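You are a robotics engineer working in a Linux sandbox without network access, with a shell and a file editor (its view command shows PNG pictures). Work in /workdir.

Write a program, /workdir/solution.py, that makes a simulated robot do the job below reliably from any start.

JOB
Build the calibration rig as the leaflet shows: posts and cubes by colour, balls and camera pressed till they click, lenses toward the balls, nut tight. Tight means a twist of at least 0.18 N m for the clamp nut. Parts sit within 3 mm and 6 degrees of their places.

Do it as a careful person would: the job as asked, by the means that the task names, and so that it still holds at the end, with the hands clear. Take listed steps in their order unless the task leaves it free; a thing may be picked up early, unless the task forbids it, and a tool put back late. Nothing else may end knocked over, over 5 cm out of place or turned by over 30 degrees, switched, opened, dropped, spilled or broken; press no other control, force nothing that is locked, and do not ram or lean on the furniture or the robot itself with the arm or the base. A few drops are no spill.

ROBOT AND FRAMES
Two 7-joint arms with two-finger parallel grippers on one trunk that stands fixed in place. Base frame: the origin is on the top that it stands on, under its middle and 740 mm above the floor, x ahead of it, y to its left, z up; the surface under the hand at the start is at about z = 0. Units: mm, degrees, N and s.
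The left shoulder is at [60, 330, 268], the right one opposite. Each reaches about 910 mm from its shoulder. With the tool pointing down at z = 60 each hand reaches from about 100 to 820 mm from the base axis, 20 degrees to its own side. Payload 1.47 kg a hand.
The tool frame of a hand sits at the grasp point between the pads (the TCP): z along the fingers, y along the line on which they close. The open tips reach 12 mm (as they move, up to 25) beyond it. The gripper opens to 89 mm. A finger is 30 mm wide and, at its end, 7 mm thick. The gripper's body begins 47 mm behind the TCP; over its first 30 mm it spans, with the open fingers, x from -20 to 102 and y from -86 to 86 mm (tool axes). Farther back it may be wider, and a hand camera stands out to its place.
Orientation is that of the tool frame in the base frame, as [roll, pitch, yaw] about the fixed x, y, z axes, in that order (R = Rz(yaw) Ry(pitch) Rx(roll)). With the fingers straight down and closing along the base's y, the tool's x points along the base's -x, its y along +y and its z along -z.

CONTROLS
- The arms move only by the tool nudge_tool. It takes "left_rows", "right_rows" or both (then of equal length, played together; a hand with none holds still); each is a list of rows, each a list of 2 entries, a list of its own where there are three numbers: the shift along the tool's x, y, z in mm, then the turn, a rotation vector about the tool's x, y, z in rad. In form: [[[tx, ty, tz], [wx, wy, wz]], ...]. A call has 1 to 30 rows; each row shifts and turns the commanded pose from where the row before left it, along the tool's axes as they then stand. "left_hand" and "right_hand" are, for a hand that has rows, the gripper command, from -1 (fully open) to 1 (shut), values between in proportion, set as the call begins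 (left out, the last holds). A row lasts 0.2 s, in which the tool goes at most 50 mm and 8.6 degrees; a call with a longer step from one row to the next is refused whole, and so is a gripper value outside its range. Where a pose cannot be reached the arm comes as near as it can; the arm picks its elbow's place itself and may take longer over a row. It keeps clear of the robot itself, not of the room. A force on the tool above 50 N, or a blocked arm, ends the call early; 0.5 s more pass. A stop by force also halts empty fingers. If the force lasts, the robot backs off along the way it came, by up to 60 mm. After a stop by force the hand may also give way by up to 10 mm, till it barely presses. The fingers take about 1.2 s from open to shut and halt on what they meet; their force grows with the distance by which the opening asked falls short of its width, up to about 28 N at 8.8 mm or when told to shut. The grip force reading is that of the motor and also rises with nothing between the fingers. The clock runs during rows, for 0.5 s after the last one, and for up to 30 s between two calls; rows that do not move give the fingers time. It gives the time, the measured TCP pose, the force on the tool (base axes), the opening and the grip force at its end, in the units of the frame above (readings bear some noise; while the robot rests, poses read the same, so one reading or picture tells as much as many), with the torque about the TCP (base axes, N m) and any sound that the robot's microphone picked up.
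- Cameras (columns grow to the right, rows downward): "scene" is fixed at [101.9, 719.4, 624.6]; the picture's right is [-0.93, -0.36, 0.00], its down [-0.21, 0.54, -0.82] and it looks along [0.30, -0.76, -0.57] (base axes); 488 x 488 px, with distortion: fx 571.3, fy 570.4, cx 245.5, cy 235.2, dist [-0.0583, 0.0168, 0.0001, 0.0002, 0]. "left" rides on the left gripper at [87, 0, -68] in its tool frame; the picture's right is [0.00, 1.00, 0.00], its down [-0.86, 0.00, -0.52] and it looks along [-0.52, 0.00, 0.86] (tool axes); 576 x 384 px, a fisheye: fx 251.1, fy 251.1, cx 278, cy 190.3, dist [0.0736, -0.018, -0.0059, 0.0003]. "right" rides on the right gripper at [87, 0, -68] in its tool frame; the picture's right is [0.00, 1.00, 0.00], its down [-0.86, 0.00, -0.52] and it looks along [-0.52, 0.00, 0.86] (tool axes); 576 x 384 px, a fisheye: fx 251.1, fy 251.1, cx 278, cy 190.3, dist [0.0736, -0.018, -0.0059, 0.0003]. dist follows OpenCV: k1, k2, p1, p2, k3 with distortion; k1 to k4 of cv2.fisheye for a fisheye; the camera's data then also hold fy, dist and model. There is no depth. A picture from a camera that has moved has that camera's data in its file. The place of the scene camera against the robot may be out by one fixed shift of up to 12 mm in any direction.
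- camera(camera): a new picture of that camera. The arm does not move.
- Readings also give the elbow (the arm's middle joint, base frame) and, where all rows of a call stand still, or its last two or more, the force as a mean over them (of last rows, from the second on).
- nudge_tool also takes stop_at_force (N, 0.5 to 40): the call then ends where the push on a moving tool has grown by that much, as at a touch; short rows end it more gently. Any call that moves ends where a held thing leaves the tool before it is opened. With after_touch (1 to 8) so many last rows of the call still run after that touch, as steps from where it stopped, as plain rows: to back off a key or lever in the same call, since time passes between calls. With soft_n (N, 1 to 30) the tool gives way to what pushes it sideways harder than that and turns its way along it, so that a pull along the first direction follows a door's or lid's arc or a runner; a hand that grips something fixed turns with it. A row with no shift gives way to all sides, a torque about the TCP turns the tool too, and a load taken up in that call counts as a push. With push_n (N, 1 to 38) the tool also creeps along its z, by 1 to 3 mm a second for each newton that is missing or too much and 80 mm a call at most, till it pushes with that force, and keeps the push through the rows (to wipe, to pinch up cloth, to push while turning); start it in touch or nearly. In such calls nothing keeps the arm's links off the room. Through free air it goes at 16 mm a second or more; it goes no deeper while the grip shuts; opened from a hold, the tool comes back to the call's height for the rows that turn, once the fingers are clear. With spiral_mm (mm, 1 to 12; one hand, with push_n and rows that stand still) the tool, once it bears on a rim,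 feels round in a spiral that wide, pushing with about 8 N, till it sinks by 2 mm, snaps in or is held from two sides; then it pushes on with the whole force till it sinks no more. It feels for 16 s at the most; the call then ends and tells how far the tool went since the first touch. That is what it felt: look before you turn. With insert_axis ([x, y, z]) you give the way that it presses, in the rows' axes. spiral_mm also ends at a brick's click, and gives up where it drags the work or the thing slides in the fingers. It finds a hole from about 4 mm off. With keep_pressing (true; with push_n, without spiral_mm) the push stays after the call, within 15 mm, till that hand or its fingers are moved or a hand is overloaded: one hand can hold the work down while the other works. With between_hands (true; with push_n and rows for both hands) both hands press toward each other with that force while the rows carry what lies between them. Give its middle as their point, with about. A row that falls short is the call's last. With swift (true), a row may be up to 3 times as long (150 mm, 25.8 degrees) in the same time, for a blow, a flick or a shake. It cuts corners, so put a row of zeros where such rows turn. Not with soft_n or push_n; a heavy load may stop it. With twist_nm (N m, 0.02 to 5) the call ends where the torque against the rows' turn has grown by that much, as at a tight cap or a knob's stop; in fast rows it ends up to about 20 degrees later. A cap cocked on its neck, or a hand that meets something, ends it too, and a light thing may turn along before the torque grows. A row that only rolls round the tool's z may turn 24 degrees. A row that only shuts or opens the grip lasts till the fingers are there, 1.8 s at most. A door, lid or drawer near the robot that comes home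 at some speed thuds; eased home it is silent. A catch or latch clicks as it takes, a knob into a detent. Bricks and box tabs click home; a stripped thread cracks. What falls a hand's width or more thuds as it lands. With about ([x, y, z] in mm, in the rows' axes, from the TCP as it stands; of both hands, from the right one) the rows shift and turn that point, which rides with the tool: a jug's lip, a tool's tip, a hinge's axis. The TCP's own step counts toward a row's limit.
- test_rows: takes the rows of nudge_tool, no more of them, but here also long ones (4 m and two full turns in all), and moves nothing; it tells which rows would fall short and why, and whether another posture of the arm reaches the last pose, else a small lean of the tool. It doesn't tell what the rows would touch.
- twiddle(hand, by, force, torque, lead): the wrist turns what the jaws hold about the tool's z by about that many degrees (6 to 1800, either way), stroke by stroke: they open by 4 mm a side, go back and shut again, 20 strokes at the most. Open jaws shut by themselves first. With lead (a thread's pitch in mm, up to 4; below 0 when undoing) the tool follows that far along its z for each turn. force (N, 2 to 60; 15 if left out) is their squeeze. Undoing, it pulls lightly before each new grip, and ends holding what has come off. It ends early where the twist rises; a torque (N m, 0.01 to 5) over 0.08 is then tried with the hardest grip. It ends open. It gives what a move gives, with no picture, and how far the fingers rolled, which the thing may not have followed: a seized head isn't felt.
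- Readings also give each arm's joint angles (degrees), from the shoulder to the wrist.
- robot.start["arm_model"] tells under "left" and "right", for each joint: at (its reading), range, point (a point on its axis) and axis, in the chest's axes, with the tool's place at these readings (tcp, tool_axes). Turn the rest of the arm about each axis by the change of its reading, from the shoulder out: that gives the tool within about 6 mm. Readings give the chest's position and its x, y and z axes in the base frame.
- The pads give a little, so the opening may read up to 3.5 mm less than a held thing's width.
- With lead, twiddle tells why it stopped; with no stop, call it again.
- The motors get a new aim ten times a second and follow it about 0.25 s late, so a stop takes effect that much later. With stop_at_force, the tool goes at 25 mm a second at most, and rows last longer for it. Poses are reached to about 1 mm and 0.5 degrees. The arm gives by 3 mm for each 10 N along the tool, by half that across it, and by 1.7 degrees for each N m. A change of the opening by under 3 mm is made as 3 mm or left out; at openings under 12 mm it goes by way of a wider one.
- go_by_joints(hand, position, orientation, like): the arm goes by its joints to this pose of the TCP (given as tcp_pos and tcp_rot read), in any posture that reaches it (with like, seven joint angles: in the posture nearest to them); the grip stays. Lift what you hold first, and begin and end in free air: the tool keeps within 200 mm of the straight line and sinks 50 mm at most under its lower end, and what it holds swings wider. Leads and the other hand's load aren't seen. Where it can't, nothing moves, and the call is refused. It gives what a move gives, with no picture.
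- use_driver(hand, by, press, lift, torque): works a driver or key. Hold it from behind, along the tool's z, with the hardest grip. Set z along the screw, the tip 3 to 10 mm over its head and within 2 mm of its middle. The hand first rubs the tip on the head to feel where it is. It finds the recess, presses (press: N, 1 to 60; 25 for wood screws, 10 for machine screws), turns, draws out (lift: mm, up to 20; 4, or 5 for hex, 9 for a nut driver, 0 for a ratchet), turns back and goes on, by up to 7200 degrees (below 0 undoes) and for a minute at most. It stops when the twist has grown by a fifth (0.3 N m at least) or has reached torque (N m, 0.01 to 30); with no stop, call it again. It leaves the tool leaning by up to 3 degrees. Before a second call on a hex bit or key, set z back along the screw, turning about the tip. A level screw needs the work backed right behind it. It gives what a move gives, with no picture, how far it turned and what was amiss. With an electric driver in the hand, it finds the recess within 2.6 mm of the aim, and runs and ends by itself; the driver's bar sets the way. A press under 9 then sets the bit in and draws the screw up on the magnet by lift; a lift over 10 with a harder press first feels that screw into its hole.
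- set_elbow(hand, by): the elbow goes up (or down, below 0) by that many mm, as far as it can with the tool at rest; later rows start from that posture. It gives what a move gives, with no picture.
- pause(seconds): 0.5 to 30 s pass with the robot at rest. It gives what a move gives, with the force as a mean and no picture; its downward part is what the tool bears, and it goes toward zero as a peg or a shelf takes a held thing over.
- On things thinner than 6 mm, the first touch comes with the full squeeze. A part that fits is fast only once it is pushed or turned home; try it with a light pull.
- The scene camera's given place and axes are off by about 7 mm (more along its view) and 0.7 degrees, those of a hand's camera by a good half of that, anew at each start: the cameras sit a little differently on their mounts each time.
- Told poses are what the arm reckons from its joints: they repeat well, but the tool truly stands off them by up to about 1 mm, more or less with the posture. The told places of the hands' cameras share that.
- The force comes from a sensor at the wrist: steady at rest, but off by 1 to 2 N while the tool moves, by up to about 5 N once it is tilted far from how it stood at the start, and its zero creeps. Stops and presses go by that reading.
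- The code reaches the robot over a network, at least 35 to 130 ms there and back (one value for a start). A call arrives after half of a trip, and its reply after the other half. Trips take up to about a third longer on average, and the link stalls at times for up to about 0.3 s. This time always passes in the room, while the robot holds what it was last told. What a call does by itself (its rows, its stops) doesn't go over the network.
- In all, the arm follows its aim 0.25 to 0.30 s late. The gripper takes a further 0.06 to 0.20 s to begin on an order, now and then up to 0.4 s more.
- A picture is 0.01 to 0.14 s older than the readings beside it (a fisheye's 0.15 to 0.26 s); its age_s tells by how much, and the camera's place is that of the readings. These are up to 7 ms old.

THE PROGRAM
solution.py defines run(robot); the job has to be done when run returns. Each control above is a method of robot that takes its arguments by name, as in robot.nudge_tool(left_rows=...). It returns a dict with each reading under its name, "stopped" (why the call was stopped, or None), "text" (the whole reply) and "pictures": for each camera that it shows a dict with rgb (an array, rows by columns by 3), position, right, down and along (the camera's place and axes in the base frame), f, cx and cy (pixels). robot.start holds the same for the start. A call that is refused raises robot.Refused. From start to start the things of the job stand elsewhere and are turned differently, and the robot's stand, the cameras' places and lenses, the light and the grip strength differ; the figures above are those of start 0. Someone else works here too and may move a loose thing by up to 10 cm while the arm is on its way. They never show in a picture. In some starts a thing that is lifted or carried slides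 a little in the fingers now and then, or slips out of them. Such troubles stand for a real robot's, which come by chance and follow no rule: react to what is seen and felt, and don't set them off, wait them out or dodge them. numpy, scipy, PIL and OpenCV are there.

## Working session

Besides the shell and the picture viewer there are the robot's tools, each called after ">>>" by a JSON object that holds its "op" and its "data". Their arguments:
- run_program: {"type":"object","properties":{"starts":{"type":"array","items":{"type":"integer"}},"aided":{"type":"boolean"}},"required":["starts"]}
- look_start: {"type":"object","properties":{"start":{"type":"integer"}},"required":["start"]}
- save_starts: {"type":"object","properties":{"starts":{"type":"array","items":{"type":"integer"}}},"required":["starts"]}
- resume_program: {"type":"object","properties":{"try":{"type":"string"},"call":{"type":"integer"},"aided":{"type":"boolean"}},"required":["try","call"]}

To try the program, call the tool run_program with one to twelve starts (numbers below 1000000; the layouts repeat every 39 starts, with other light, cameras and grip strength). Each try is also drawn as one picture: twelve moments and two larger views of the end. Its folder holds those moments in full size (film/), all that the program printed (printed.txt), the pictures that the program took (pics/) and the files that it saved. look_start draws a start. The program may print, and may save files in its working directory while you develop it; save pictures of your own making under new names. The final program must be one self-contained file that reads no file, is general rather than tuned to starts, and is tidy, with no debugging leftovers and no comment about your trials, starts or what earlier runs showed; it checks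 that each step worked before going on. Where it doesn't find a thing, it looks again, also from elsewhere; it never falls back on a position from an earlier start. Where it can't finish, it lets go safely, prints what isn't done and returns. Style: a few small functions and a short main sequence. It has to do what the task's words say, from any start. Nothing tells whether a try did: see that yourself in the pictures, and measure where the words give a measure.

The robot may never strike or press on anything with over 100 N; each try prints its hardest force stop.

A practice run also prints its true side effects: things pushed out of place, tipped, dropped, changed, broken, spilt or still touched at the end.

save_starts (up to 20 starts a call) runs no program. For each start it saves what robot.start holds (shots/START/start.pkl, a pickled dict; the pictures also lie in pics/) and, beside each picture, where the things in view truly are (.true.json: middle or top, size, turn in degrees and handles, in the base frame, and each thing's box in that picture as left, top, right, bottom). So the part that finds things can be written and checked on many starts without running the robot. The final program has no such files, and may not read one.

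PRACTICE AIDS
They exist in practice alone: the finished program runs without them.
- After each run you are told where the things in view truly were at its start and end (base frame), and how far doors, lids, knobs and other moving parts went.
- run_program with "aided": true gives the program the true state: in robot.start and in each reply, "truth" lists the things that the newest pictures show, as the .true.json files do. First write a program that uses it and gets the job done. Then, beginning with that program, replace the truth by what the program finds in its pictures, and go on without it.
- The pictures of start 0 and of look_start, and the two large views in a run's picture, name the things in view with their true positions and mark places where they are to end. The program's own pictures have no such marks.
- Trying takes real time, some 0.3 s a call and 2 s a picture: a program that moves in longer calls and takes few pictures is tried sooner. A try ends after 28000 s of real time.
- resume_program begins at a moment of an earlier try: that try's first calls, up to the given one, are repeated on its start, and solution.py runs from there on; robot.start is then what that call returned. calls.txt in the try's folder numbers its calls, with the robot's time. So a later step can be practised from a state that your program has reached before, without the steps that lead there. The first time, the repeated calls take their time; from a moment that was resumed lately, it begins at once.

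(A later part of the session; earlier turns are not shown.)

```bash
cd /workdir && cat src/e_bench.py src/z_debug.py
```

```text
# ---------------------------------------------------------------- knowing the bench

LIKELY, SURE = 0.12, 0.25
STANDING = np.array([1, 1, 0.5, 0, 0, 1])
LEANING = np.array([1, 1, 0.7, 0.4, 0.4, 1])


class Bench:
    """Where things are: for each kind the likeliest loose frames first, and the seats that are filled."""

    def __init__(self):
        self.base = self.leaflet = None
        self.fixtures = []
        self.loose = {kind: [] for kind in ORDER}
        self.built = []

    def missing(self, kind):
        return [index for index in range(len(kind.seats)) if (kind, index) not in self.built]

    def frames(self, kind):
        seated = [self.base @ kind.seats[index] for other, index in self.built if other is kind]
        return seated + self.loose[kind][:len(self.missing(kind))]

    def furniture(self):
        leaflet = [solid.at(self.leaflet) for solid in (*EASEL, WALL)]
        return TRUNK + ARM_FEET + self.fixtures + leaflet + [solid.at(self.base) for solid in BASE.solids]

    def heights(self):
        parts = [solid.at(frame) for kind in ORDER for frame in self.frames(kind) for solid in kind.shape.solids]
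        return Heights(self.furniture() + (parts or [box((100, 800), 800, (0, 130))]))

    def spots(self, kind, centre=(300, 0, 0), radius=750):
        """Places where a further part of this kind could lie, on the bench or on something flat."""
        spots = spots_near(centre, radius, 5)
        for frame in self.frames(kind):
            spots = spots[norm((spots - kind.shape.centre(frame))[:, :2]) > 12]
        floor = -1 - Heights(self.furniture()).gap(spots, 0) + 100 * (spots[:, 0] < -80)
        return np.vstack([spots[floor < 22], (spots + floor[:, None] * UP)[(floor > 5) & (floor < 18)]])


def spots_near(centre, radius, step):
    offsets = np.array(list(product(*[np.arange(-radius, radius + 1, step)] * 2, [0])))
    return offsets[norm(offsets) <= radius] + np.multiply(centre, (1.0, 1, 0))


def stood_at(spots, stances):
    frames = np.broadcast_to(stances, (len(spots), *stances.shape[-3:])).copy()
    frames[..., :3, 3] += spots[:, None]
    return frames.reshape(-1, 4, 4)


def match(shape, frame, views, slack=1.0):
    return score(shape, frame[None], views, slack)[0]


def find_large(shape, views, centre, radius, step=20):
    """The pose of the base, the leaflet or the tray, or None."""
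    frames = stood_at(spots_near(centre, radius, step), np.array([pose(yaw=yaw) for yaw in range(0, 360, 8)]))
    if shape is LEAFLET:
        frames = frames[angle(frames[:, :3, 0], frames[:, :3, 3]) < 60]
    frame = search(shape, frames, views, step / 2, STANDING, count=32)[0]
    return fit(shape, frame, views, 2 * STANDING) if match(shape, frame, views, 2) > 0.2 else None


def promising(shape, spots, views):
    """The spots at which most views show some edge and the shape's main colour."""
    votes, shown = np.zeros((2, len(spots)))
    for view in views:
        colour = spread(view.features[BINS + COLOURS.index(shape.solids[0].colour)], 8)
        cue = (colour > 110) & (cv2.blur(view.features[:BINS].max(0), (25, 25)) > 6)
        cells = view.cells(view.project(spots + 15 * UP))
        weight = view.open[cells] / norm(spots - view.eye()) ** 4
        votes += weight * cue[cells]
        shown += weight
    return spots[votes > 0.55 * shown]


def find_parts(kind, rests, spots, views, count, freedom):
    """The frames near these spots that match the part best, best first."""
    shape, stances = kind.shape, kind.stances(rests)
    if len(spots) > 100:
        spots = promising(shape, spots, views)
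    if len(spots) > 80 * count:
        sample = stances[np.random.default_rng(0).integers(len(stances), size=(len(spots), min(len(stances), 4)))]
        merit = score(shape, stood_at(spots, sample), views, 3).reshape(len(spots), -1).max(1)
        spots = spots[np.argsort(-merit)[:80 * count]]
    frames, found = stood_at(spots, stances), []
    scores = score(shape, frames, views, 3)
    while len(found) < count and len(frames):
        near = norm(shape.centre(frames) - shape.centre(frames[scores.argmax()])) < 20
        found.append(search(shape, frames[near], views, 3, freedom, count=10)[0])
        frames, scores = frames[~near], scores[~near]
    merits = [match(shape, frame, views, 2) for frame in found]
    return [found[k] for k in np.argsort(merits)[::-1] if merits[k] > LIKELY]


def levelled(kind, frame):
    """The frame without the slight tilts that measuring leaves; a round part gets a level y axis."""
    steep = np.argmax(abs(frame[2, :3]))
    axis = frame[:3, steep] * np.sign(frame[2, steep])
    if angle(axis, UP) < (25 if kind is BALL else 5) and (steep == 2 or kind.symmetry != ROUND):
        return kind.shape.moved(frame, np.r_[0, 0, 0, unit(np.cross(axis, UP)) * angle(axis, UP)])
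    return frame @ pose(yaw=np.degrees(np.arctan2(frame[2, 1], frame[2, 0])) * (kind.symmetry == ROUND))


def picture(arms, bench):
    """A view in which the leaflet's drawings are left out."""
    view = arms.view()
    view.cover(carry(bench.leaflet @ pose(z=5, yaw=-90, roll=60), list(product((-210, 210), (10, 150, 300), [0]))))
    return view


def look_at(arms, bench, target, distance, views=()):
    """These views and one more of the target."""
    heights = bench.heights()
    tool = viewpoint(target, distance, heights, arms.hand, arms.outline(), views)
    if tool is None:
        raise Setback("no place to look from")
    arms.travel(tool, heights)
    return [*views, picture(arms, bench)]


def get_bearings(arms, bench):
    views = [View(arms.robot.start["pictures"][hand], arms.cameras[hand], 89) for hand in SHOULDER]
    bench.leaflet = find_large(LEAFLET, views[:1], (550, 0, 0), 400)
    bench.base = find_large(BASE, views[:1], (350, 0, 0), 350)


def calibrate(bench, views):
    """Finds how a hand's camera really sits, from its views of the base."""
    clear = [view for view in views[3:] if view.shows(carry(bench.base, BASE.corners)).mean() > 0.8]
    for slack, used in ((10, views[:3]), (2, views[:3] + clear)):
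        frames = [search(BASE, bench.base[None], [view], slack, np.array([1, 1, 1, 0.05, 0.05, 0.2]))[0] for view in used]
        frames = [fit(BASE, frame, [view], (5, 5, 5, 1, 1, 1), reach=4) for frame, view in zip(frames, used)]
        views[0].camera.mount, bench.base = fit_mount(BASE, frames, used)


def scan(arms, bench, attempt=0):
    """Views all round the hand's shoulder; they differ from attempt to attempt."""
    heights, views = bench.heights(), []
    bearings = sorted(range(-80, 90, 38), reverse=bool(abs(arms.tool()[1, 3]) > 400))
    for tool in arms.around(bearings, (300, 430, 360)[attempt % 3], 270, -90 * (-1) ** attempt, heights):
        arms.travel(tool, heights)
        views.append(picture(arms, bench))
    return views


def first_survey(arms, bench):
    """Calibrates both hand cameras, then finds the parts and the holders they stand in."""
    views = []
    for hand in SHOULDER:
        arms.use(hand, bench.heights())
        own = []
        for x in (-60, 70, 0):
            own = look_at(arms, bench, carry(bench.base, [(x, 0, PLATE_TOP)])[0], 250, own)
        own += scan(arms, bench)
        calibrate(bench, own)
        views += own
    spots = bench.spots(MAST)
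    spots = spots[(abs(carry(np.linalg.inv(bench.base), spots)) > (135, 80, 99)).any(1) & (spots[:, 2] == 0)]
    for kind in ORDER:
        bench.loose[kind] = find_parts(MAST_IN_STAND if kind is MAST else kind, kind.rests, spots, views,
                                       len(kind.seats) + 3, STANDING)
    posts = np.array([frame[:3, 3] for kind in POSTS for frame in bench.frames(kind)])
    row = np.linalg.svd(posts - posts.mean(0))[2][0]
    rack = pose(*posts.mean(0)[:2], yaw=np.degrees(np.arctan2(row[1], row[0])))
    tray = find_large(TRAY, views, rack[:3, 3], 170, 10)
    holders = [(RACK, rack), (TRAY.solids[:1] + RACK[1:], tray), *[(STAND, frame) for frame in bench.frames(MAST)]]
    bench.fixtures = [solid.at(frame) for solids, frame in holders if frame is not None for solid in solids]


def search_bench(arms, bench, kind, attempt):
    """Looks all over the bench for a part, however it may lie."""
    views = scan(arms, bench, attempt)
    arms.use(OTHER[arms.hand], bench.heights())
    views += scan(arms, bench, attempt)
    bench.loose[kind] = find_parts(kind, kind.rests + kind.falls, bench.spots(kind), views, len(bench.missing(kind)) + 2, STANDING)


def inspect(arms, bench, kind):
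    """Measures the next loose part from two sides. If it isn't there, notes where it went instead."""
    centre = kind.shape.centre(bench.loose[kind][0])
    views = look_at(arms, bench, centre, 160, look_at(arms, bench, centre, 160))
    del bench.loose[kind][0]
    for radius in (10, 170):
        for frame in find_parts(kind, kind.rests + kind.falls, bench.spots(kind, centre, radius), views, 1 + radius // 100, LEANING)[:1]:
            frame = fit(kind.shape, frame, views, (1, 1, 1, 3, 3, 3))
            if match(kind.shape, frame, views) > SURE:
                bench.loose[kind].insert(0, levelled(kind, frame))
                if norm(kind.shape.centre(frame) - centre) < 35:
                    return views
                raise Setback("it lies elsewhere")
    raise Setback("it isn't there")


def locate_base(arms, bench, views):
    """Updates the base's pose, looking again if it has been moved; returns how far that was."""
    before = bench.base
    frame = fit(BASE, before, views, (0.5, 0.5, 0.05, 0, 0, 0.3), reach=5)
    for distance in (300, 400, 450):
        if frame is not None and match(BASE, frame, views) > SURE:
            bench.base = frame
            return norm(carry(frame, BASE.corners) - carry(before, BASE.corners)).max()
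        arms.move(pose(z=max(260 - arms.tool()[2, 3], 0)) @ arms.tool())
        views = look_at(arms, bench, BASE.centre(before), distance, views)[-1:]
        frame = find_large(BASE, views, before[:3, 3], distance / 2)
    raise Setback("the base is out of sight")


import pickle as _pk, time as _tm, builtins as _bi, traceback as _tb
np.set_printoptions(precision=1, suppress=True, linewidth=200)
_log = open('log.txt', 'w', buffering=1); _t0 = _tm.time(); _meta = []; _G = {}
def LOG(*a): _bi.print('%4.0f' % (_tm.time() - _t0), *a, file=_log)
def desc(T): return 'None' if T is None else '%s %s' % (T[:3, 3].round(1), Rotation.from_matrix(T[:3, :3]).as_euler('ZYX', degrees=True).round(1))
class _Spy:
    def __init__(s, r): s.r, s.start, s.Refused, s.n = r, r.start, r.Refused, 0
    def __getattr__(s, name):
        def f(**k):
            s.n += 1; a = _G['arms']; h = a.hand
            l = getattr(s.r, name)(**k)
            who = '<'.join(x.name for x in _tb.extract_stack()[::-1][1:7] if x.name not in ('call', 'nudge', 'view', 'picture', 'w', 'run', '<module>'))
            if name == 'camera':
                _meta.append(dict(call=s.n, hand=h, who=who, pic={k: v for k, v in l['pictures'][h].items() if k != 'rgb'}, mount=a.cameras[h].mount.copy(), grey=a.cameras[h].grey,
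                                  width=a.read('width'), tool=a.tool(), truth=l.get('truth'), note=dict(_G.get('note', {}))))
                _pk.dump(_meta, open('meta.pkl', 'wb')); LOG('  #%d PIC %d %s' % (s.n, len(_meta) - 1, who)); _G['truth'] = l.get('truth')
            elif 'time' in l:
                txt = ' / '.join(x for x in l['text'].split('\n') if not x.startswith(('time', 'left_', 'right_', 'chest', 'left joints', 'right joints', 'stopped in', 'the commanded')))
                if name != 'pause' or txt: LOG('  #%d %s %s t%.0f' % (s.n, who, h[0], l['time']), l[h + '_tcp_pos'], l[h + '_tcp_rot'], 'F', l[h + '_contact_force'], 'w', l[h + '_width'],
                    'J', np.round(l[h + '_joint angles']).astype(int).tolist(), 'STOP ' + l['stopped'][:90] if l['stopped'] else '', txt[:260])
            return l
        return f
_ai = Arms.__init__
def _init(s, r): _G['arms'] = s; _ai(s, _Spy(r))
Arms.__init__ = _init
def print(*a): LOG('PRINT', *a); _bi.print(*a)
_NM = {'mast': 'camera mast', 'orange cube': 'orange tag cube', 'green cube': 'green tag cube', 'ball': 'marker ball', 'bracket': 'camera bracket', 'nut': 'clamp nut', 'camera': 'stereo camera'}
def _tr(kind, T):
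    c = carry(T, kind.shape.corners); c = (c.min(0) + c.max(0)) / 2
    t = [t for t in _G.get('truth') or [] if t['name'] == _NM.get(kind.name, kind.name) and norm(c - t['centre']) < 25]
    return 'truth-est %s yaw %s tilt %s' % (t[0]['centre'] - c, t[0]['yaw'], t[0]['tilt']) if t else ''
def _wrap(name, before=None, after=None):
    f = globals()[name]
    def w(*a, **k):
        b = before(*a, **k) if before else None
        r = f(*a, **k)
        if after: after(r, b, *a, **k)
        return r
    globals()[name] = w
_ev = []
def _note(what, **k): _ev.append(dict(what=what, pic=len(_meta) - 1, **k)); _pk.dump(_ev, open('ev.pkl', 'wb'))
def _state(arms, bench): return dict(base=bench.base, leaflet=bench.leaflet, fix=[s.corners for s in bench.fixtures], loose={k.name: list(v) for k, v in bench.loose.items()},
    built=[(k.name, i) for k, i in bench.built], hand=arms.hand, cams={h: (c.grey, c.mount) for h, c in arms.cameras.items()}, call=arms.robot.n)
_wrap('calibrate', None, lambda r, b, bench, v: LOG('CAL', desc(bench.base), 'mount', desc(v[0].camera.mount), ['%.2f' % match(BASE, bench.base, [x]) for x in v[:3]]))
_wrap('find_parts', None, lambda r, b, kind, rests, spots, views, *a: LOG('FIND', kind.name, len(spots), ['%s %.2f' % (kind.shape.centre(f).astype(int), match(kind.shape, f, views)) for f in r]))
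_wrap('install', lambda arms, bench, kind, i: (LOG('INSTALL', kind.name, i, 'call', arms.robot.n), _note('install', kind=kind.name, index=i, state=_state(arms, bench))))
_wrap('inspect', None, lambda r, b, arms, bench, kind: (LOG('SEEN', kind.name, desc(bench.loose[kind][0]), '%.2f' % match(kind.shape, bench.loose[kind][0], r), _tr(kind, bench.loose[kind][0])), _note('seen', kind=kind.name, frame=bench.loose[kind][0], state=_state(arms, bench))))
_wrap('pick', lambda arms, bench, kind, p, v: LOG('PLAN', kind.name, p.hand, 'seated' if p.seated else 'VIA ' + desc(p.target), 'cost %.1f w %.1f' % (p.cost, p.width), 'tilts %.0f %.0f' % (angle((p.source @ p.grip)[:3, 2], -UP), angle((p.target @ p.grip)[:3, 2], -UP)), 'hold', carry(np.linalg.inv(p.grip), [kind.hold])[0]))
def _cg(r, g, arms, kind, p, view):
    a, b = np.linalg.inv(g), np.linalg.inv(p.grip); T = arms.tool()
    LOG('GRIP', kind.name, 'foot', (b - a)[:3, 3], 'rot', Rotation.from_matrix((b @ g)[:3, :3]).as_rotvec(degrees=True), '%.2f->%.2f' % (match(kind.shape, T @ a, [view], .5), match(kind.shape, T @ b, [view], .5)), _tr(kind, T @ b))
    _note('grip', kind=kind.name, before=T @ a, frame=T @ b)
_wrap('check_grip', lambda arms, kind, p, view: p.grip, _cg)
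_wrap('locate_base', lambda arms, bench, v: bench.base, lambda r, b, arms, bench, v: LOG('BASE moved %.1f' % r, desc(bench.base), '%.2f' % match(BASE, bench.base, v)))
_wrap('aim', None, lambda r, b, bench, kind, seat, view: (LOG('AIM', desc(np.linalg.inv(bench.base @ seat) @ r)), _note('aim', kind=kind.name, frame=r, base=bench.base)))
_wrap('insert', None, lambda r, b, arms, kind, goal: LOG('INSERT', kind.name, r, 'off(tool axes)', goal[:3, :3].T @ (arms.tool() - goal)[:3, 3], 'dz %.1f' % (arms.tool() - goal)[2, 3], 'F', arms.read('contact_force')))
def _is(r, b, kind, frame, views):
    seen = fit(kind.shape, frame, views, (0.5, 0.5, 0.5, 1, 1, 1), reach=4); _note('seated', kind=kind.name, frame=seen, ok=r)
    LOG('SEATED', kind.name, r, kind.shape.centre(seen) - kind.shape.centre(frame), '%.1f deg' % angle(seen[:3, :3].T, frame[:3, :3].T).max(), '%.2f' % match(kind.shape, seen, views), _tr(kind, frame))
_wrap('is_seated', None, _is)
```

```bash
cd /workdir && cat src/f_job.py; cat build.sh dev.py ed.py tr.py
```

```text
# ---------------------------------------------------------------- building

def choose_plan(arms, bench, kind, seat, attempt):
    """The plan for the next loose part; later attempts try other grips."""
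    frame = bench.loose[kind].pop(0)
    plan = plan_move(kind, frame, bench.base @ seat, bench.heights(), [arms.hand, OTHER[arms.hand]], 0.7 * attempt)
    bench.loose[kind].insert(0, frame)
    return plan


def pick(arms, bench, kind, plan, views):
    """Takes the part after a last look from just above it."""
    shape, opening, heights = kind.shape, min(plan.width + PLAY, 89), bench.heights()
    arms.use(plan.hand, heights)
    arms.set_opening(opening)
    arms.travel(pose(z=45) @ plan.source @ plan.grip, heights)
    view = picture(arms, bench)
    views = [view] + [other for other in views if other.camera is view.camera]
    source = fit(shape, plan.source, views, (1, 1, 0.5, 0, 0, 2))
    if match(shape, source, [view], 1.5) < LIKELY and view.shows(shape.centre(source)):
        raise Setback("it has moved")
    grasp = source @ plan.grip
    arms.move(pose(z=36) @ grasp)
    arms.move(grasp, stop_at_force=7)
    if arms.tool()[2, 3] > grasp[2, 3] + 3:
        arms.let_go(opening)
        raise Setback("something is in the fingers' way")
    arms.settle(grasp)
    arms.set_opening(0)
    if not -3 < arms.read("width") - plan.width < 2 and (plan.seated or arms.read("width") < 8):
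        arms.let_go(opening)
        raise Setback("the fingers didn't close on it squarely")
    del bench.loose[kind][0]
    arms.load = carry(np.linalg.inv(plan.grip), shape.points[::8])
    arms.move(pose(z=30) @ arms.tool(), step=8)


def check_grip(arms, kind, plan, view):
    """Corrects the plan's grip by where the part shows between the fingers."""
    tool = arms.tool()
    held = tool @ np.linalg.inv(plan.grip)
    slid = search(kind.shape, held[None], [view], 5, np.array([1, 0.1, 1, 0, 0.5, 0]), tool[:3, :3])[0]
    if match(kind.shape, slid, [view], 0.5) > match(kind.shape, held, [view], 0.5) + 0.15:
        held = slid
    held = fit(kind.shape, held, [view], (0.15, 0.1, 0.15, 0.1, 0.4, 0.1), tool[:3, :3])
    plan.grip = np.linalg.inv(held) @ tool


def aim(bench, kind, seat, view):
    """The seat's pose, corrected by the sight of the built part that bears it."""
    bearers = [(other, bench.base @ other.seats[index]) for other, index in bench.built
               if kind.name in ("ball", "bracket") and norm((other.seats[index] - seat)[:2, 3]) < 1
               or kind.name in ("nut", "camera") and other is BRACKET]
    for other, frame in bearers[:1]:
        seen = fit(other.shape, frame, [view], (0.15, 0.15, 0.05, 0.1, 0.1, 0.4))
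        return seen @ np.linalg.inv(frame) @ bench.base @ seat
    return bench.base @ seat


def press(arms, force, spiral):
    """Feels for the opening round the present place and pushes down into it."""
    arms.nudge([STILL] * 2, push_n=force, spiral_mm=spiral, insert_axis=(-arms.tool()[2, :3]).tolist())


def click_home(arms, kind, goal):
    for _ in range(14):
        if arms.clicked or arms.read("contact_force")[2] > 38 or arms.tool()[2, 3] < goal[2, 3] - 5:
            break
        arms.move(pose(z=-2.5) @ arms.tool(), step=1.3)
    return arms.clicked


def screw_home(arms, goal):
    arms.load = None
    for _ in range(6):
        stopped = arms.call("twiddle", hand=arms.hand, by=1800, lead=1, torque=0.25, force=15)
        if stopped:
            return "torque" in stopped and arms.tool()[2, 3] < goal[2, 3] + 3
    return False


def insert(arms, kind, goal):
    """Lowers the part into its seat by feel; True if it went home."""
    arms.clicked = False
    arms.settle(pose(z=kind.depth + 3) @ goal)
    arms.move(pose(z=-3) @ goal, step=3, stop_at_force=4)
    if arms.tool()[2, 3] - goal[2, 3] > max(kind.depth - 2.5, 3) and not arms.clicked:
        press(arms, 8, 3)
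    short = arms.tool()[2, 3] - goal[2, 3]
    if kind.finish == "click":
        return click_home(arms, kind, goal)
    if kind.finish == "twist":
        return short < kind.depth - 2 and screw_home(arms, goal)
    if short > 2:
        press(arms, 15, 2)
    return arms.tool()[2, 3] - goal[2, 3] < 3


def deliver(arms, bench, kind, plan, seat):
    """Carries the held part to its seat and puts it in; False if it is still in the hand."""
    for _ in range(4):
        heights, before = bench.heights(), bench.base @ seat
        target = best_target(kind, plan, before[None], heights)
        if target is None or arms.load is None:
            break
        hover = pose(z=kind.depth + 12) @ target @ plan.grip
        arms.travel(hover, heights)
        view = picture(arms, bench)
        check_grip(arms, kind, plan, view)
        if locate_base(arms, bench, [view]) < 6 and norm((arms.tool() - hover)[:3, 3]) < 6:
            if insert(arms, kind, aim(bench, kind, seat, view) @ np.linalg.inv(before) @ target @ plan.grip):
                return True
            arms.move(pose(z=kind.depth + 6) @ arms.tool(), step=8)
    return False


def lay_down(arms, bench, kind, plan):
    """Sets the held part down on a bare place."""
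    heights, target = bench.heights(), plan.target
    if plan.seated:
        target = best_target(kind, plan, rest_frames(kind, arms.tool()[:3, 3], heights), heights)
    target = plan.source if target is None else target
    arms.travel(pose(z=20) @ target @ plan.grip, heights)
    arms.move(pose(z=-1) @ target @ plan.grip, step=3, stop_at_force=3)
    bench.loose[kind].insert(0, target)
    arms.let_go(plan.width + PLAY)


def is_seated(kind, frame, views):
    seen = fit(kind.shape, frame, views, (0.5, 0.5, 0.5, 1, 1, 1), reach=4)
    shift = norm(kind.shape.centre(seen) - kind.shape.centre(frame))
    return match(kind.shape, seen, views) > LIKELY and shift < 2.5 and angle(seen[:3, :3].T, frame[:3, :3].T).max() < 5


def confirm(arms, bench, kind, seat, views):
    """Whether the part shows in its seat, in these views or else in two close ones."""
    if is_seated(kind, bench.base @ seat, views):
        return True
    centre = kind.shape.centre(bench.base @ seat)
    views = look_at(arms, bench, centre, 160, look_at(arms, bench, centre, 160))
    locate_base(arms, bench, views)
    return is_seated(kind, bench.base @ seat, views)


def move_part(arms, bench, kind, seat, attempt):
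    """Fetches a part and seats it, or lays it down for a better grip; True once it is seated."""
    arms.use(choose_plan(arms, bench, kind, seat, attempt).hand, bench.heights())
    views = inspect(arms, bench, kind)
    plan = choose_plan(arms, bench, kind, seat, attempt)
    if not np.isfinite(plan.cost):
        bench.loose[kind].insert(len(bench.missing(kind)) - 1, bench.loose[kind].pop(0))
        raise Setback("no grip reaches it")
    pick(arms, bench, kind, plan, views)
    try:
        if plan.seated and deliver(arms, bench, kind, plan, seat):
            arms.let_go(plan.width + PLAY)
            return confirm(arms, bench, kind, seat, [picture(arms, bench)])
    finally:
        if arms.load is not None:
            lay_down(arms, bench, kind, plan)
    return False


def install(arms, bench, kind, index):
    searches = 0
    for attempt in range(12):
        try:
            if not bench.loose[kind]:
                search_bench(arms, bench, kind, searches)
                searches += 1
            elif move_part(arms, bench, kind, kind.seats[index], max(attempt - 1, 0)):
                bench.built.append((kind, index))
                return True
        except Dropped as drop:
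            print(f"{kind.name}: {drop}")
            bench.loose[kind].insert(0, pose(*arms.tool()[:2, 3]) @ kind.stances(kind.falls)[0])
            arms.let_go(max(arms.read("width"), 30))
        except Setback as setback:
            print(f"{kind.name}: {setback}")
    return False


def run(robot):
    arms, bench = Arms(robot), Bench()
    get_bearings(arms, bench)
    first_survey(arms, bench)
    for kind in ORDER:
        for index in bench.missing(kind):
            install(arms, bench, kind, index)
    arms.park(bench.heights())
    print("Not done:", [kind.name for kind in ORDER if bench.missing(kind)])
cd /workdir; if [ "$1" = final ]; then cat src/[a-y]_*.py > solution.py; else cat src/[a-y]_*.py src/z_debug.py $1 > solution.py; fi; python -m py_compile solution.py; date
import glob,pickle,time,sys
for f in sorted(glob.glob('/workdir/src/[a-y]_*.py')): exec(compile(open(f).read(),f,'exec'))
from mont import mont
np.set_printoptions(precision=2,suppress=True,linewidth=160)
def yaw_of(T): return np.degrees(np.arctan2(T[1,0],T[0,0]))
def desc(T): return '%s ypr %s'%(T[:3,3].round(1),Rotation.from_matrix(T[:3,:3]).as_euler('ZYX',degrees=True).round(1))
def draw(view,items,k=2,crop=None,mask=False):
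    im=np.clip(view.picture['rgb']/view.camera.grey*130,0,255)[...,::-1]
    im=(255*(im/255)**.75).astype(np.uint8)
    if mask: im[view.open==0]=im[view.open==0]//2+np.uint8([0,0,70])
    im=cv2.resize(im,None,fx=k,fy=k,interpolation=cv2.INTER_CUBIC)
    for shape,T in items:
        s=shape.visible(carry(np.linalg.inv(T),[view.eye()])[0]);s=s[shape.colour[s]<0]
        for u,v in view.project(carry(T,shape.points[s])): cv2.circle(im,(int((u+.5)*k),int((v+.5)*k)),1 if k>1.5 else 0,(0,255,0),-1)
    if crop is not None:
        P,r=crop;u,v=(view.project(np.array(P,float))*k);im=cv2.getRectSubPix(im,(int(2*r*k),)*2,(float(u),float(v)))
    return im
class Cam: pass
def load(d):
    d=glob.glob('/workdir/runs/'+d)[0] if not d.startswith(('runs','/')) else d
    M=pickle.load(open(d+'/meta.pkl','rb'));fs=[f for f in sorted(glob.glob(d+'/pics/*.png'),key=lambda f:int(f.split('/')[-1].split('_')[0])) if '/000_' not in f]
    for m,f in zip(M,fs): m['file']=f
    return M
def mkview(m,cam=None):
    if cam is None: cam=Cam();cam.grey=m['grey'];cam.mount=m['mount']
    v=View(dict(m['pic'],rgb=cv2.imread(m['file'])[...,::-1].copy()),cam,m['width']);v.m=m;return v
def sub(f,*pairs):
    f='/workdir/src/'+f;s=open(f).read()
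    for a,b in zip(pairs[::2],pairs[1::2]):
        assert s.count(a)==1,(s.count(a),a)
        s=s.replace(a,b)
    open(f,'w').write(s)
def between(f,a,b,new):
    f='/workdir/src/'+f;s=open(f).read();i=s.index(a);j=s.index(b,i+1) if b else len(s)
    open(f,'w').write(s[:i]+new+s[j:])
import json,glob
def truth(s):
    out={}
    for f in glob.glob(f'shots/{s}/pics/*.true.json'):
        for t in json.load(open(f))['things']:
            out[(t['name'],tuple(t.get('centre',t.get('top',[]))))]=t
    return list(out.values())
if __name__=='__main__':
    import collections
    by=collections.defaultdict(list)
    for s in range(40):
        for t in truth(s): by[t['name']].append((s,t))
    for n,l in by.items():
        print(n,len(l),l[0][1]['size'],set(k for _,t in l for k in t))
        if 'post' in n and n!='red post': continue
        print('  ','; '.join(f"{s}:{[int(v) for v in t['centre']]} {t['yaw']:.0f} {t['tilt']}".replace(', ',',') for s,t in l))
```

```bash
cd /workdir && ls runs | tail -20; ls runs/015_start3; grep -v '^ *[0-9]*   #' runs/015_start3/log.txt | cut -c1-220 | head -150
```

```text
004_start0
005_start0
006_start0
007_start0
008_start0
009_start0
010_start0
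011_start0
012_start0
013_start0
013_start17
014_start0
014_start17
014_start18
014_start3
014_start4
014_start8
015_start0
015_start18
015_start3
calls.txt
ev.pkl
film
film.png
log.txt
meta.pkl
pics
printed.txt
solution.py
  32 CAL [454.5 -55.2  -0. ] [-89.   0.  -0.] mount [-1.   3.9  8.2] [ 0.2 -0.3  0.1] ['0.72', '0.76', '0.64']
  62 CAL [453.9 -55.3  -0. ] [-89.1  -0.   -0. ] mount [ 0.  -0.8  6.6] [ 0.1 -0.3 -0. ] ['0.80', '0.76', '0.78']
  65 FIND mast 40435 ['[459 169  64] 0.44', '[547  22  63] 0.19', '[ 631 -199   64] 0.25', '[550 -45  63] 0.21']
  66 FIND orange cube 40435 ['[326 286  17] 0.36']
  68 FIND green cube 40435 ['[245 176  17] 0.44']
  68 FIND blue post 40435 ['[ 447 -341   48] 0.68', '[ 447 -290   46] 0.56', '[636 582  44] 0.26', '[633 580  47] 0.25', '[601 583  46] 0.20']
  68 FIND yellow post 40435 ['[ 448 -238   35] 0.60', '[ 390 -238   36] 0.66', '[ 371 -245   37] 0.04']
  68 FIND red post 40435 ['[ 391 -341   27] 0.61', '[ 390 -290   28] 0.54', '[ 372 -304   24] 0.07']
  74 FIND ball 40435 ['[ 379 -429   13] 0.65', '[ 146 -258   14] 0.55', '[ 325 -238   21] 0.41', '[ 270 -290   21] 0.44', '[ 176 -324   14] 0.47', '[ 355 -324   12] 0.37', '[  29 -646   17] 0.22', '[  10 -647   13] 0.23'
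  75 FIND bracket 40435 ['[171  29   9] 0.72', '[152  59  10] 0.09']
  76 FIND nut 40435 ['[252  42   9] 0.56', '[249 180   6] 0.12', '[457 164  10] 0.04']
  79 FIND camera 40435 ['[436 251  14] 0.24', '[-72 452  14] 0.19', '[   8 -658   15] 0.21']
  82 INSTALL mast 0 call 52
 103 FIND mast 13 ['[459 169  63] 0.39']
 103 SEEN mast [459.5 170.    2.2] [-0.8  0.   0. ] 0.40 truth-est [ 0.5 -0.   0.8] yaw -90.0 tilt 0
 103 PLAN mast right seated cost 0.3 w 20.4 tilts 0 0 hold [0. 0. 5.]
 118 GRIP mast foot [-0.8 -0.   0.1] rot [ 0.1 -0.7 -0. ] 0.38->0.39 truth-est [-0.2 -0.5  0.1] yaw -89.0 tilt 0
 125 BASE moved 0.6 [454.3 -55.   -0.1] [-89.2   0.    0. ] 0.19
 131 GRIP mast foot [-0.3  0.1  0. ] rot [ 0.  -0.2  0. ] 0.34->0.37 truth-est [ 0.2 -0.5  0.5] yaw -89.0 tilt 1
 138 BASE moved 0.4 [454.  -55.2  -0.2] [-89.2   0.    0. ] 0.21
 144 GRIP mast foot [-0.2 -0.3  0.1] rot [ 0.1 -0.2 -0. ] 0.20->0.34 truth-est [ 0.2 -0.   0.3] yaw -89.0 tilt 1
 151 BASE moved 0.3 [454.1 -55.2   0.1] [-89.1   0.    0. ] 0.21
 157 GRIP mast foot [-0.1 -0.   0.1] rot [ 0.  -0.1  0. ] 0.39->0.39 truth-est [ 0.4 -0.4  0.8] yaw -90.0 tilt 1
 165 BASE moved 0.3 [454.1 -55.3  -0.1] [-89.1   0.    0. ] 0.21
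 177 FIND mast 13 ['[281 -59  63] 0.55']
 177 SEEN mast [281.2 -59.8  -0.1] [-0.6 -0.  -0. ] 0.54 truth-est [ 0.8 -0.2  0.1] yaw -180.0 tilt 0
 177 PLAN mast right seated cost 0.0 w 20.4 tilts 0 0 hold [0. 0. 5.]
 192 GRIP mast foot [ 0.2 -0.2 -0.2] rot [ 0.2  0.4 -0. ] 0.33->0.44 truth-est [ 0.3 -0.8  0.2] yaw -89.0 tilt 0
 192 BASE moved 0.7 [454.2 -56.   -0.1] [-89.1   0.    0. ] 0.28
 192 AIM [0. 0. 0.] [0. 0. 0.]
 197 INSERT mast True off(tool axes) [ 0.8  0.2 -0.4] dz 0.4 F [-0.2, 0.7, 0.9]
 200 SEATED mast True [ 0.1 -1.   0.2] 1.0 deg 0.42 truth-est [0.5 0.  0.1] yaw -89.0 tilt 0
 200 INSTALL orange cube 0 call 132
 216 FIND orange cube 13 ['[327 285  17] 0.54']
 216 FIND orange cube 3625 ['[326 284  14] 0.39']
 216 PRINT orange cube: it isn't there
 243 FIND orange cube 44916 ['[327 286  16] 0.43']
 259 FIND orange cube 13 ['[325 286  16] 0.59']
 259 SEEN orange cube [343.2 283.1  17.1] [-132.4   90.    59. ] 0.56 truth-est [ 0.5 -0.5 -0.1] yaw 168.0 tilt 0
 260 PLAN orange cube left VIA [490.  312.9  17.3] [90. 90.  0.] cost 10.1 w 34.6 tilts 0 0 hold [ 0.   0.  11.4]
 287 FIND orange cube 13 ['[490 329  17] 0.59']
 287 SEEN orange cube [473.1 329.8  18. ] [ 0.4 90.   0. ] 0.58 truth-est [-0.1  0.1 -1. ] yaw 90.0 tilt 0
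 287 PLAN orange cube left VIA [490.  312.9  17.3] [-90. -90.   0.] cost 9.7 w 34.6 tilts 0 0 hold [ 0.   0.  11.4]
 312 FIND orange cube 13 ['[490 330  16] 0.58']
 312 SEEN orange cube [472.7 330.7  16.7] [-30.9  90.  -30.7] 0.54 truth-est [ 0.2 -0.6  0.3] yaw 180.0 tilt 0
 313 PLAN orange cube left VIA [490.  312.9  17.3] [-90. -90.   0.] cost 9.5 w 34.6 tilts 0 0 hold [ 0.   0.  11.4]
 340 FIND orange cube 13 ['[492 330  16] 0.61']
 340 SEEN orange cube [473.5 330.8  16.5] [-60.4  90.  -59.9] 0.48 truth-est [ 0.4 -0.6  0.5] yaw -90.0 tilt 0
 340 PLAN orange cube left VIA [490.  312.9  17.3] [-90. -90.   0.] cost 9.8 w 34.6 tilts 0 0 hold [ 0.   0.  15.4]
 366 FIND orange cube 13 ['[490 330  17] 0.59']
 366 SEEN orange cube [472.5 329.5  17.5] [ 0. 90.  0.] 0.49 truth-est [ 0.4  0.5 -0.5] yaw 0.0 tilt 0
 367 PLAN orange cube left VIA [490.  312.9  17.3] [-90. -90.   0.] cost 9.2 w 34.6 tilts 0 0 hold [ 0.   0.  11.4]
 397 FIND orange cube 13 ['[490 329  17] 0.59']
 397 SEEN orange cube [472.8 329.1  17.5] [ 0.3 90.   0. ] 0.54 truth-est [ 0.1 -0.2 -0.5] yaw 90.0 tilt 0
 397 PLAN orange cube left VIA [490.  312.9  17.3] [-90. -90.   0.] cost 9.6 w 34.6 tilts 0 0 hold [ 0.   0.  11.4]
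 422 FIND orange cube 13 ['[489 330  18] 0.59']
 422 SEEN orange cube [507.  330.6  16.6] [-87.9  90.   92.1] 0.56 truth-est [ 0.1 -0.6  0.4] yaw 180.0 tilt 0
 423 PLAN orange cube left VIA [505.  312.9  17.3] [90. 90.  0.] cost 10.2 w 34.6 tilts 10 10 hold [ 0.   0.  15.4]
 449 FIND orange cube 13 ['[504 330  17] 0.58']
 449 SEEN orange cube [504.8 347.1  16.6] [-0.7 90.  89.4] 0.58 truth-est [ 0.2 -0.   0.4] yaw 90.0 tilt 0
 450 PLAN orange cube right seated cost 8.6 w 34.6 tilts 40 50 hold [ 0.   0.  18.4]
 479 GRIP orange cube foot [3.3 0.  3.6] rot [0.  8.9 0. ] -0.04->0.44 truth-est [ 0.7 -2.3  0.6] yaw 169.0 tilt 90
 489 BASE moved 0.7 [454.2 -55.6   0.2] [-89.2   0.    0. ] 0.06
 499 GRIP orange cube foot [-0.   0.  -0.1] rot [ 0. -0. -0.] 0.44->0.45 truth-est [ 0.3 -1.6  0.8] yaw -86.0 tilt 81
 509 BASE moved 0.5 [454.3 -55.2  -0. ] [-89.1   0.    0. ] 0.01
 518 GRIP orange cube foot [-0.  -0.1 -0.1] rot [-0.  0. -0.] 0.34->0.42 truth-est [ 0.3 -2.   0.3] yaw -88.0 tilt 81
 527 BASE moved 0.1 [454.2 -55.2   0.1] [-89.2   0.    0. ] -0.00
 536 GRIP orange cube foot [-0.   0.  -0.1] rot [0. 0. 0.] 0.39->0.44 truth-est [ 0.4 -2.4  0.2] yaw -87.0 tilt 81
 546 BASE moved 0.5 [454.2 -55.5  -0.1] [-89.2   0.    0. ] 0.01
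 568 FIND orange cube 13 ['[281 -76  17] 0.65']
 568 SEEN orange cube [293.7 -64.5  17.7] [-42.7  90.   92.4] 0.64 truth-est [ 0.3  0.5 -0.7] yaw 135.0 tilt 90
 569 PLAN orange cube right VIA [297.1 -60.   17.3] [180.  90.   0.] cost 11.0 w 34.6 tilts 10 10 hold [ 0.   0.  11.4]
 601 FIND orange cube 13 ['[281 -60  16] 0.59']
 601 SEEN orange cube [279.5 -77.9  17.3] [90.1 90.   0. ] 0.51 truth-est [ 0.5 -0.2 -0.3] yaw 90.0 tilt 90
 601 PLAN orange cube right seated cost 11.3 w 34.6 tilts 30 60 hold [-11.5   0.   20.9]
 611 PRINT orange cube: it has moved
 611 INSTALL green cube 0 call 411
 620 FIND green cube 13 ['[245 175  18] 0.55']
 621 SEEN green cube [246.2 158.5  17.6] [  9.   90.  -83.3] 0.55 truth-est [ 0.4  0.6 -0.6] yaw -88.0 tilt 0
 621 PLAN green cube right VIA [232.9 180.   17.3] [180. -90.   0.] cost 9.4 w 34.6 tilts 0 0 hold [ 0.   0.  11.4]
 660 FIND green cube 13 ['[251 180  17] 0.53']
 660 SEEN green cube [250.1 164.2  17.9] [90.1 90.   0. ] 0.39 truth-est [-0.1 -0.3 -0.9] yaw -180.0 tilt 0
 661 PLAN green cube left seated cost 7.2 w 34.6 tilts 40 50 hold [ 0.   0.  15.4]
 687 PRINT green cube: the arm didn't get there: out of reach
 699 FIND green cube 13 ['[250 180  18] 0.57']
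 699 FIND green cube 3633 ['[255 180  16] 0.18']
 699 PRINT green cube: it isn't there
 731 FIND green cube 44902 ['[248 181  17] 0.48']
 742 FIND green cube 13 ['[249 180  17] 0.59']
 742 SEEN green cube [266.6 180.7  17.5] [179.6  90.    0. ] 0.53 truth-est [ 1.5  0.2 -0.5] yaw 180.0 tilt 0
 742 PLAN green cube right VIA [247.9 180.   17.3] [180. -90.   0.] cost 9.7 w 34.6 tilts 0 0 hold [ 0.   0.  11.4]
 789 FIND green cube 13 ['[264 181  17] 0.58']
 789 SEEN green cube [281.1 181.6  17.5] [179.7  90.    0. ] 0.54 truth-est [ 1.  -0.6 -0.5] yaw 0.0 tilt 0
 789 PLAN green cube left VIA [292.1 192.1  17.3] [-135.   90.    0.] cost 10.4 w 34.6 tilts 10 10 hold [ 0.   0.  11.4]
 822 FIND green cube 13 ['[281 180  19] 0.57']
 822 FIND green cube 3681 ['[280 180  16] 0.55']
 822 SEEN green cube [292.5 192.   17.9] [-135.1   90.     0. ] 0.49 truth-est [ 0.5  1.  -0.9] yaw 45.0 tilt 0
 823 PLAN green cube left seated cost 7.7 w 34.6 tilts 40 50 hold [ 0.   0.  18.4]
 850 GRIP green cube foot [-0.  -0.2 -0. ] rot [-0.   0.2 -0. ] 0.08->0.09 truth-est [0.1 0.7 0.2] yaw -136.0 tilt 90
 868 BASE moved 0.7 [454.2 -55.3   0.1] [-89.   0.   0.] 0.02
 883 GRIP green cube foot [-4.4 -0.3  2.3] rot [ 0.  -2.4  0. ] 0.13->0.30 truth-est [0.8 1.4 5. ] yaw -145.0 tilt 90
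 901 BASE moved 0.2 [454.1 -55.5   0.2] [-89.   0.   0.] 0.06
 917 GRIP green cube foot [ 0.   0.1 -0.1] rot [0.  0.3 0. ] 0.30->0.29 truth-est [0.7 0.7 5.2] yaw 95.0 tilt 92
 934 BASE moved 0.4 [454.2 -55.1   0.1] [-89.   0.   0.] 0.12
 949 GRIP green cube foot [ 0.  0. -0.] rot [ 0.   0.2 -0. ] 0.24->0.27 truth-est [0.1 0.8 4.6] yaw 109.0 tilt 92
 967 BASE moved 0.4 [454.3 -55.4   0.1] [-89.   0.   0.] 0.07
 988 FIND green cube 13 ['[314 314  18] 0.61']
 988 SEEN green cube [332.5 315.2  17.3] [-88.2  90.   91.3] 0.58 truth-est [ 0.6 -0.  -0.3] yaw -180.0 tilt 0
 989 PLAN green cube left VIA [307.1 192.1  17.3] [-135.   90.    0.] cost 10.4 w 34.6 tilts 10 10 hold [ 0.   0.  18.4]
1023 FIND green cube 13 ['[295 179  18] 0.61']
1023 SEEN green cube [308.  193.3  18.1] [-44.6  90.   89.8] 0.58 truth-est [-0.1 -0.1 -1.1] yaw -135.0 tilt 0
1024 PLAN green cube left seated cost 8.0 w 34.6 tilts 40 50 hold [ 0.   0.  15.4]
1060 GRIP green cube foot [ 0.1 -0.4  2.1] rot [-0.   3.8 -0.1] -0.16->0.35 truth-est [ 0.3 -0.4  0.5] yaw -48.0 tilt 90
1080 BASE moved 0.2 [454.3 -55.3   0.2] [-89.   0.   0.] -0.00
1098 GRIP green cube foot [ 0.  -0.1 -0. ] rot [-0.  -0.1 -0. ] 0.47->0.50 truth-est [ 0.4 -0.9  0.5] yaw 90.0 tilt 87
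1118 BASE moved 0.2 [454.2 -55.3   0.4] [-89.   0.   0.] 0.07
1136 GRIP green cube foot [-0.  -0.1 -0.1] rot [-0.   0.2 -0. ] 0.45->0.50 truth-est [ 1.2 -0.9  1.1] yaw 90.0 tilt 86
1155 BASE moved 0.7 [454.  -55.4  -0.2] [-89.   0.   0.] 0.10
1173 GRIP green cube foot [-0.  -0.2 -0. ] rot [-0.   0.1 -0. ] 0.39->0.46 truth-est [ 1.2 -0.5  0.3] yaw 88.0 tilt 86
1194 BASE moved 0.4 [454.1 -55.5   0.1] [-89.   0.   0.] 0.05
1218 FIND green cube 13 ['[293 178  17] 0.56']
1218 SEEN green cube [282.2 190.3  17.2] [-45.  90.   0.] 0.52 truth-est [ 0.8 -0.3 -0.2] yaw -135.0 tilt 90
1218 PLAN green cube left seated cost 7.7 w 34.6 tilts 30 60 hold [ 0.   0.  18.4]
1246 PRINT green cube: the arm didn't get there: out of reach
1260 FIND green cube 13 ['[295 179  18] 0.60']
1260 SEEN green cube [278.5 180.3  17.1] [-0.1 90.   0. ] 0.50 truth-est [ 0.4 -1.2 -0.1] yaw -180.0 tilt 90
1260 PLAN green cube left VIA [262.9 180.   17.3] [180. -90.   0.] cost 10.4 w 34.6 tilts 10 10 hold [ 0.   0.  15.4]
1285 FIND green cube 13 ['[280 179  20] 0.59']
1285 SEEN green cube [280.5 197.2  17.2] [-90.4  90.    0. ] 0.53 truth-est [ 0.7 -0.1 -0.2] yaw 180.0 tilt 90
1285 PLAN green cube right VIA [267.9 207.1  17.3] [-45.  90.   0.] cost 9.9 w 34.6 tilts 0 0 hold [ 0.   0.  15.4]
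1308 INSTALL blue post 0 call 752
1318 FIND blue post 26 ['[ 447 -342   48] 0.65']
1318 SEEN blue post [ 447.7 -342.2    2.8] [-0.9 -0.  -0. ] 0.65 truth-est [0.3 0.2 0.2] yaw -90.0 tilt 0
1319 PLAN blue post right seated cost 0.0 w 12.0 tilts 0 0 hold [0.  0.  4.9]
1333 GRIP blue post foot [-0.1  0.1 -0.1] rot [ 0.1 -0.1 -0. ] 0.57->0.57 truth-est [1.  0.2 0.6] yaw -88.0 tilt 1
1333 BASE moved 0.8 [453.6 -55.4   0.1] [-89.1   0.    0. ] 0.42
1333 AIM [0. 0. 0.] [-0.  0.  0.]
1337 INSERT blue post True off(tool axes) [0.4 0.  0.7] dz -0.7 F [-0.1, 1.2, 0.0]
1341 SEATED blue post True [-0.1 -0.3 -0. ] 0.6 deg 0.63 truth-est [ 0.7 -0.5 -0.1] yaw -88.0 tilt 0
1341 INSTALL blue post 1 call 778
1349 FIND blue post 26 ['[ 447 -290   48] 0.59']
1349 SEEN blue post [ 447.5 -290.2    2.5] [-2.5 -0.  -0. ] 0.57 truth-est [0.5 0.2 0.5] yaw -90.0 tilt 0
1349 PLAN blue post right seated cost 0.0 w 12.0 tilts 0 0 hold [0.  0.  4.9]
1363 GRIP blue post foot [ 7.6  0.1 -1.7] rot [ 0.   4.2 -0. ] 0.48->0.62 truth-est [-3.7  2.2 -0.6] yaw -87.0 tilt 0
1363 BASE moved 0.6 [454.2 -55.2   0.1] [-89.1   0.    0. ] 0.72
1363 AIM [0. 0. 0.] [0. 0. 0.]
1380 INSERT blue post True off(tool axes) [ 2.6  0.6 -0.3] dz 0.1 F [-0.4, 0.9, -0.3]
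1383 SEATED blue post True [-0.2  0.   0. ] 0.4 deg 0.68 truth-est [ 0.1 -0.2 -0.1] yaw -86.0 tilt 0
1383 INSTALL yellow post 0 call 807
1390 FIND yellow post 26 ['[ 447 -238   38] 0.66']
```

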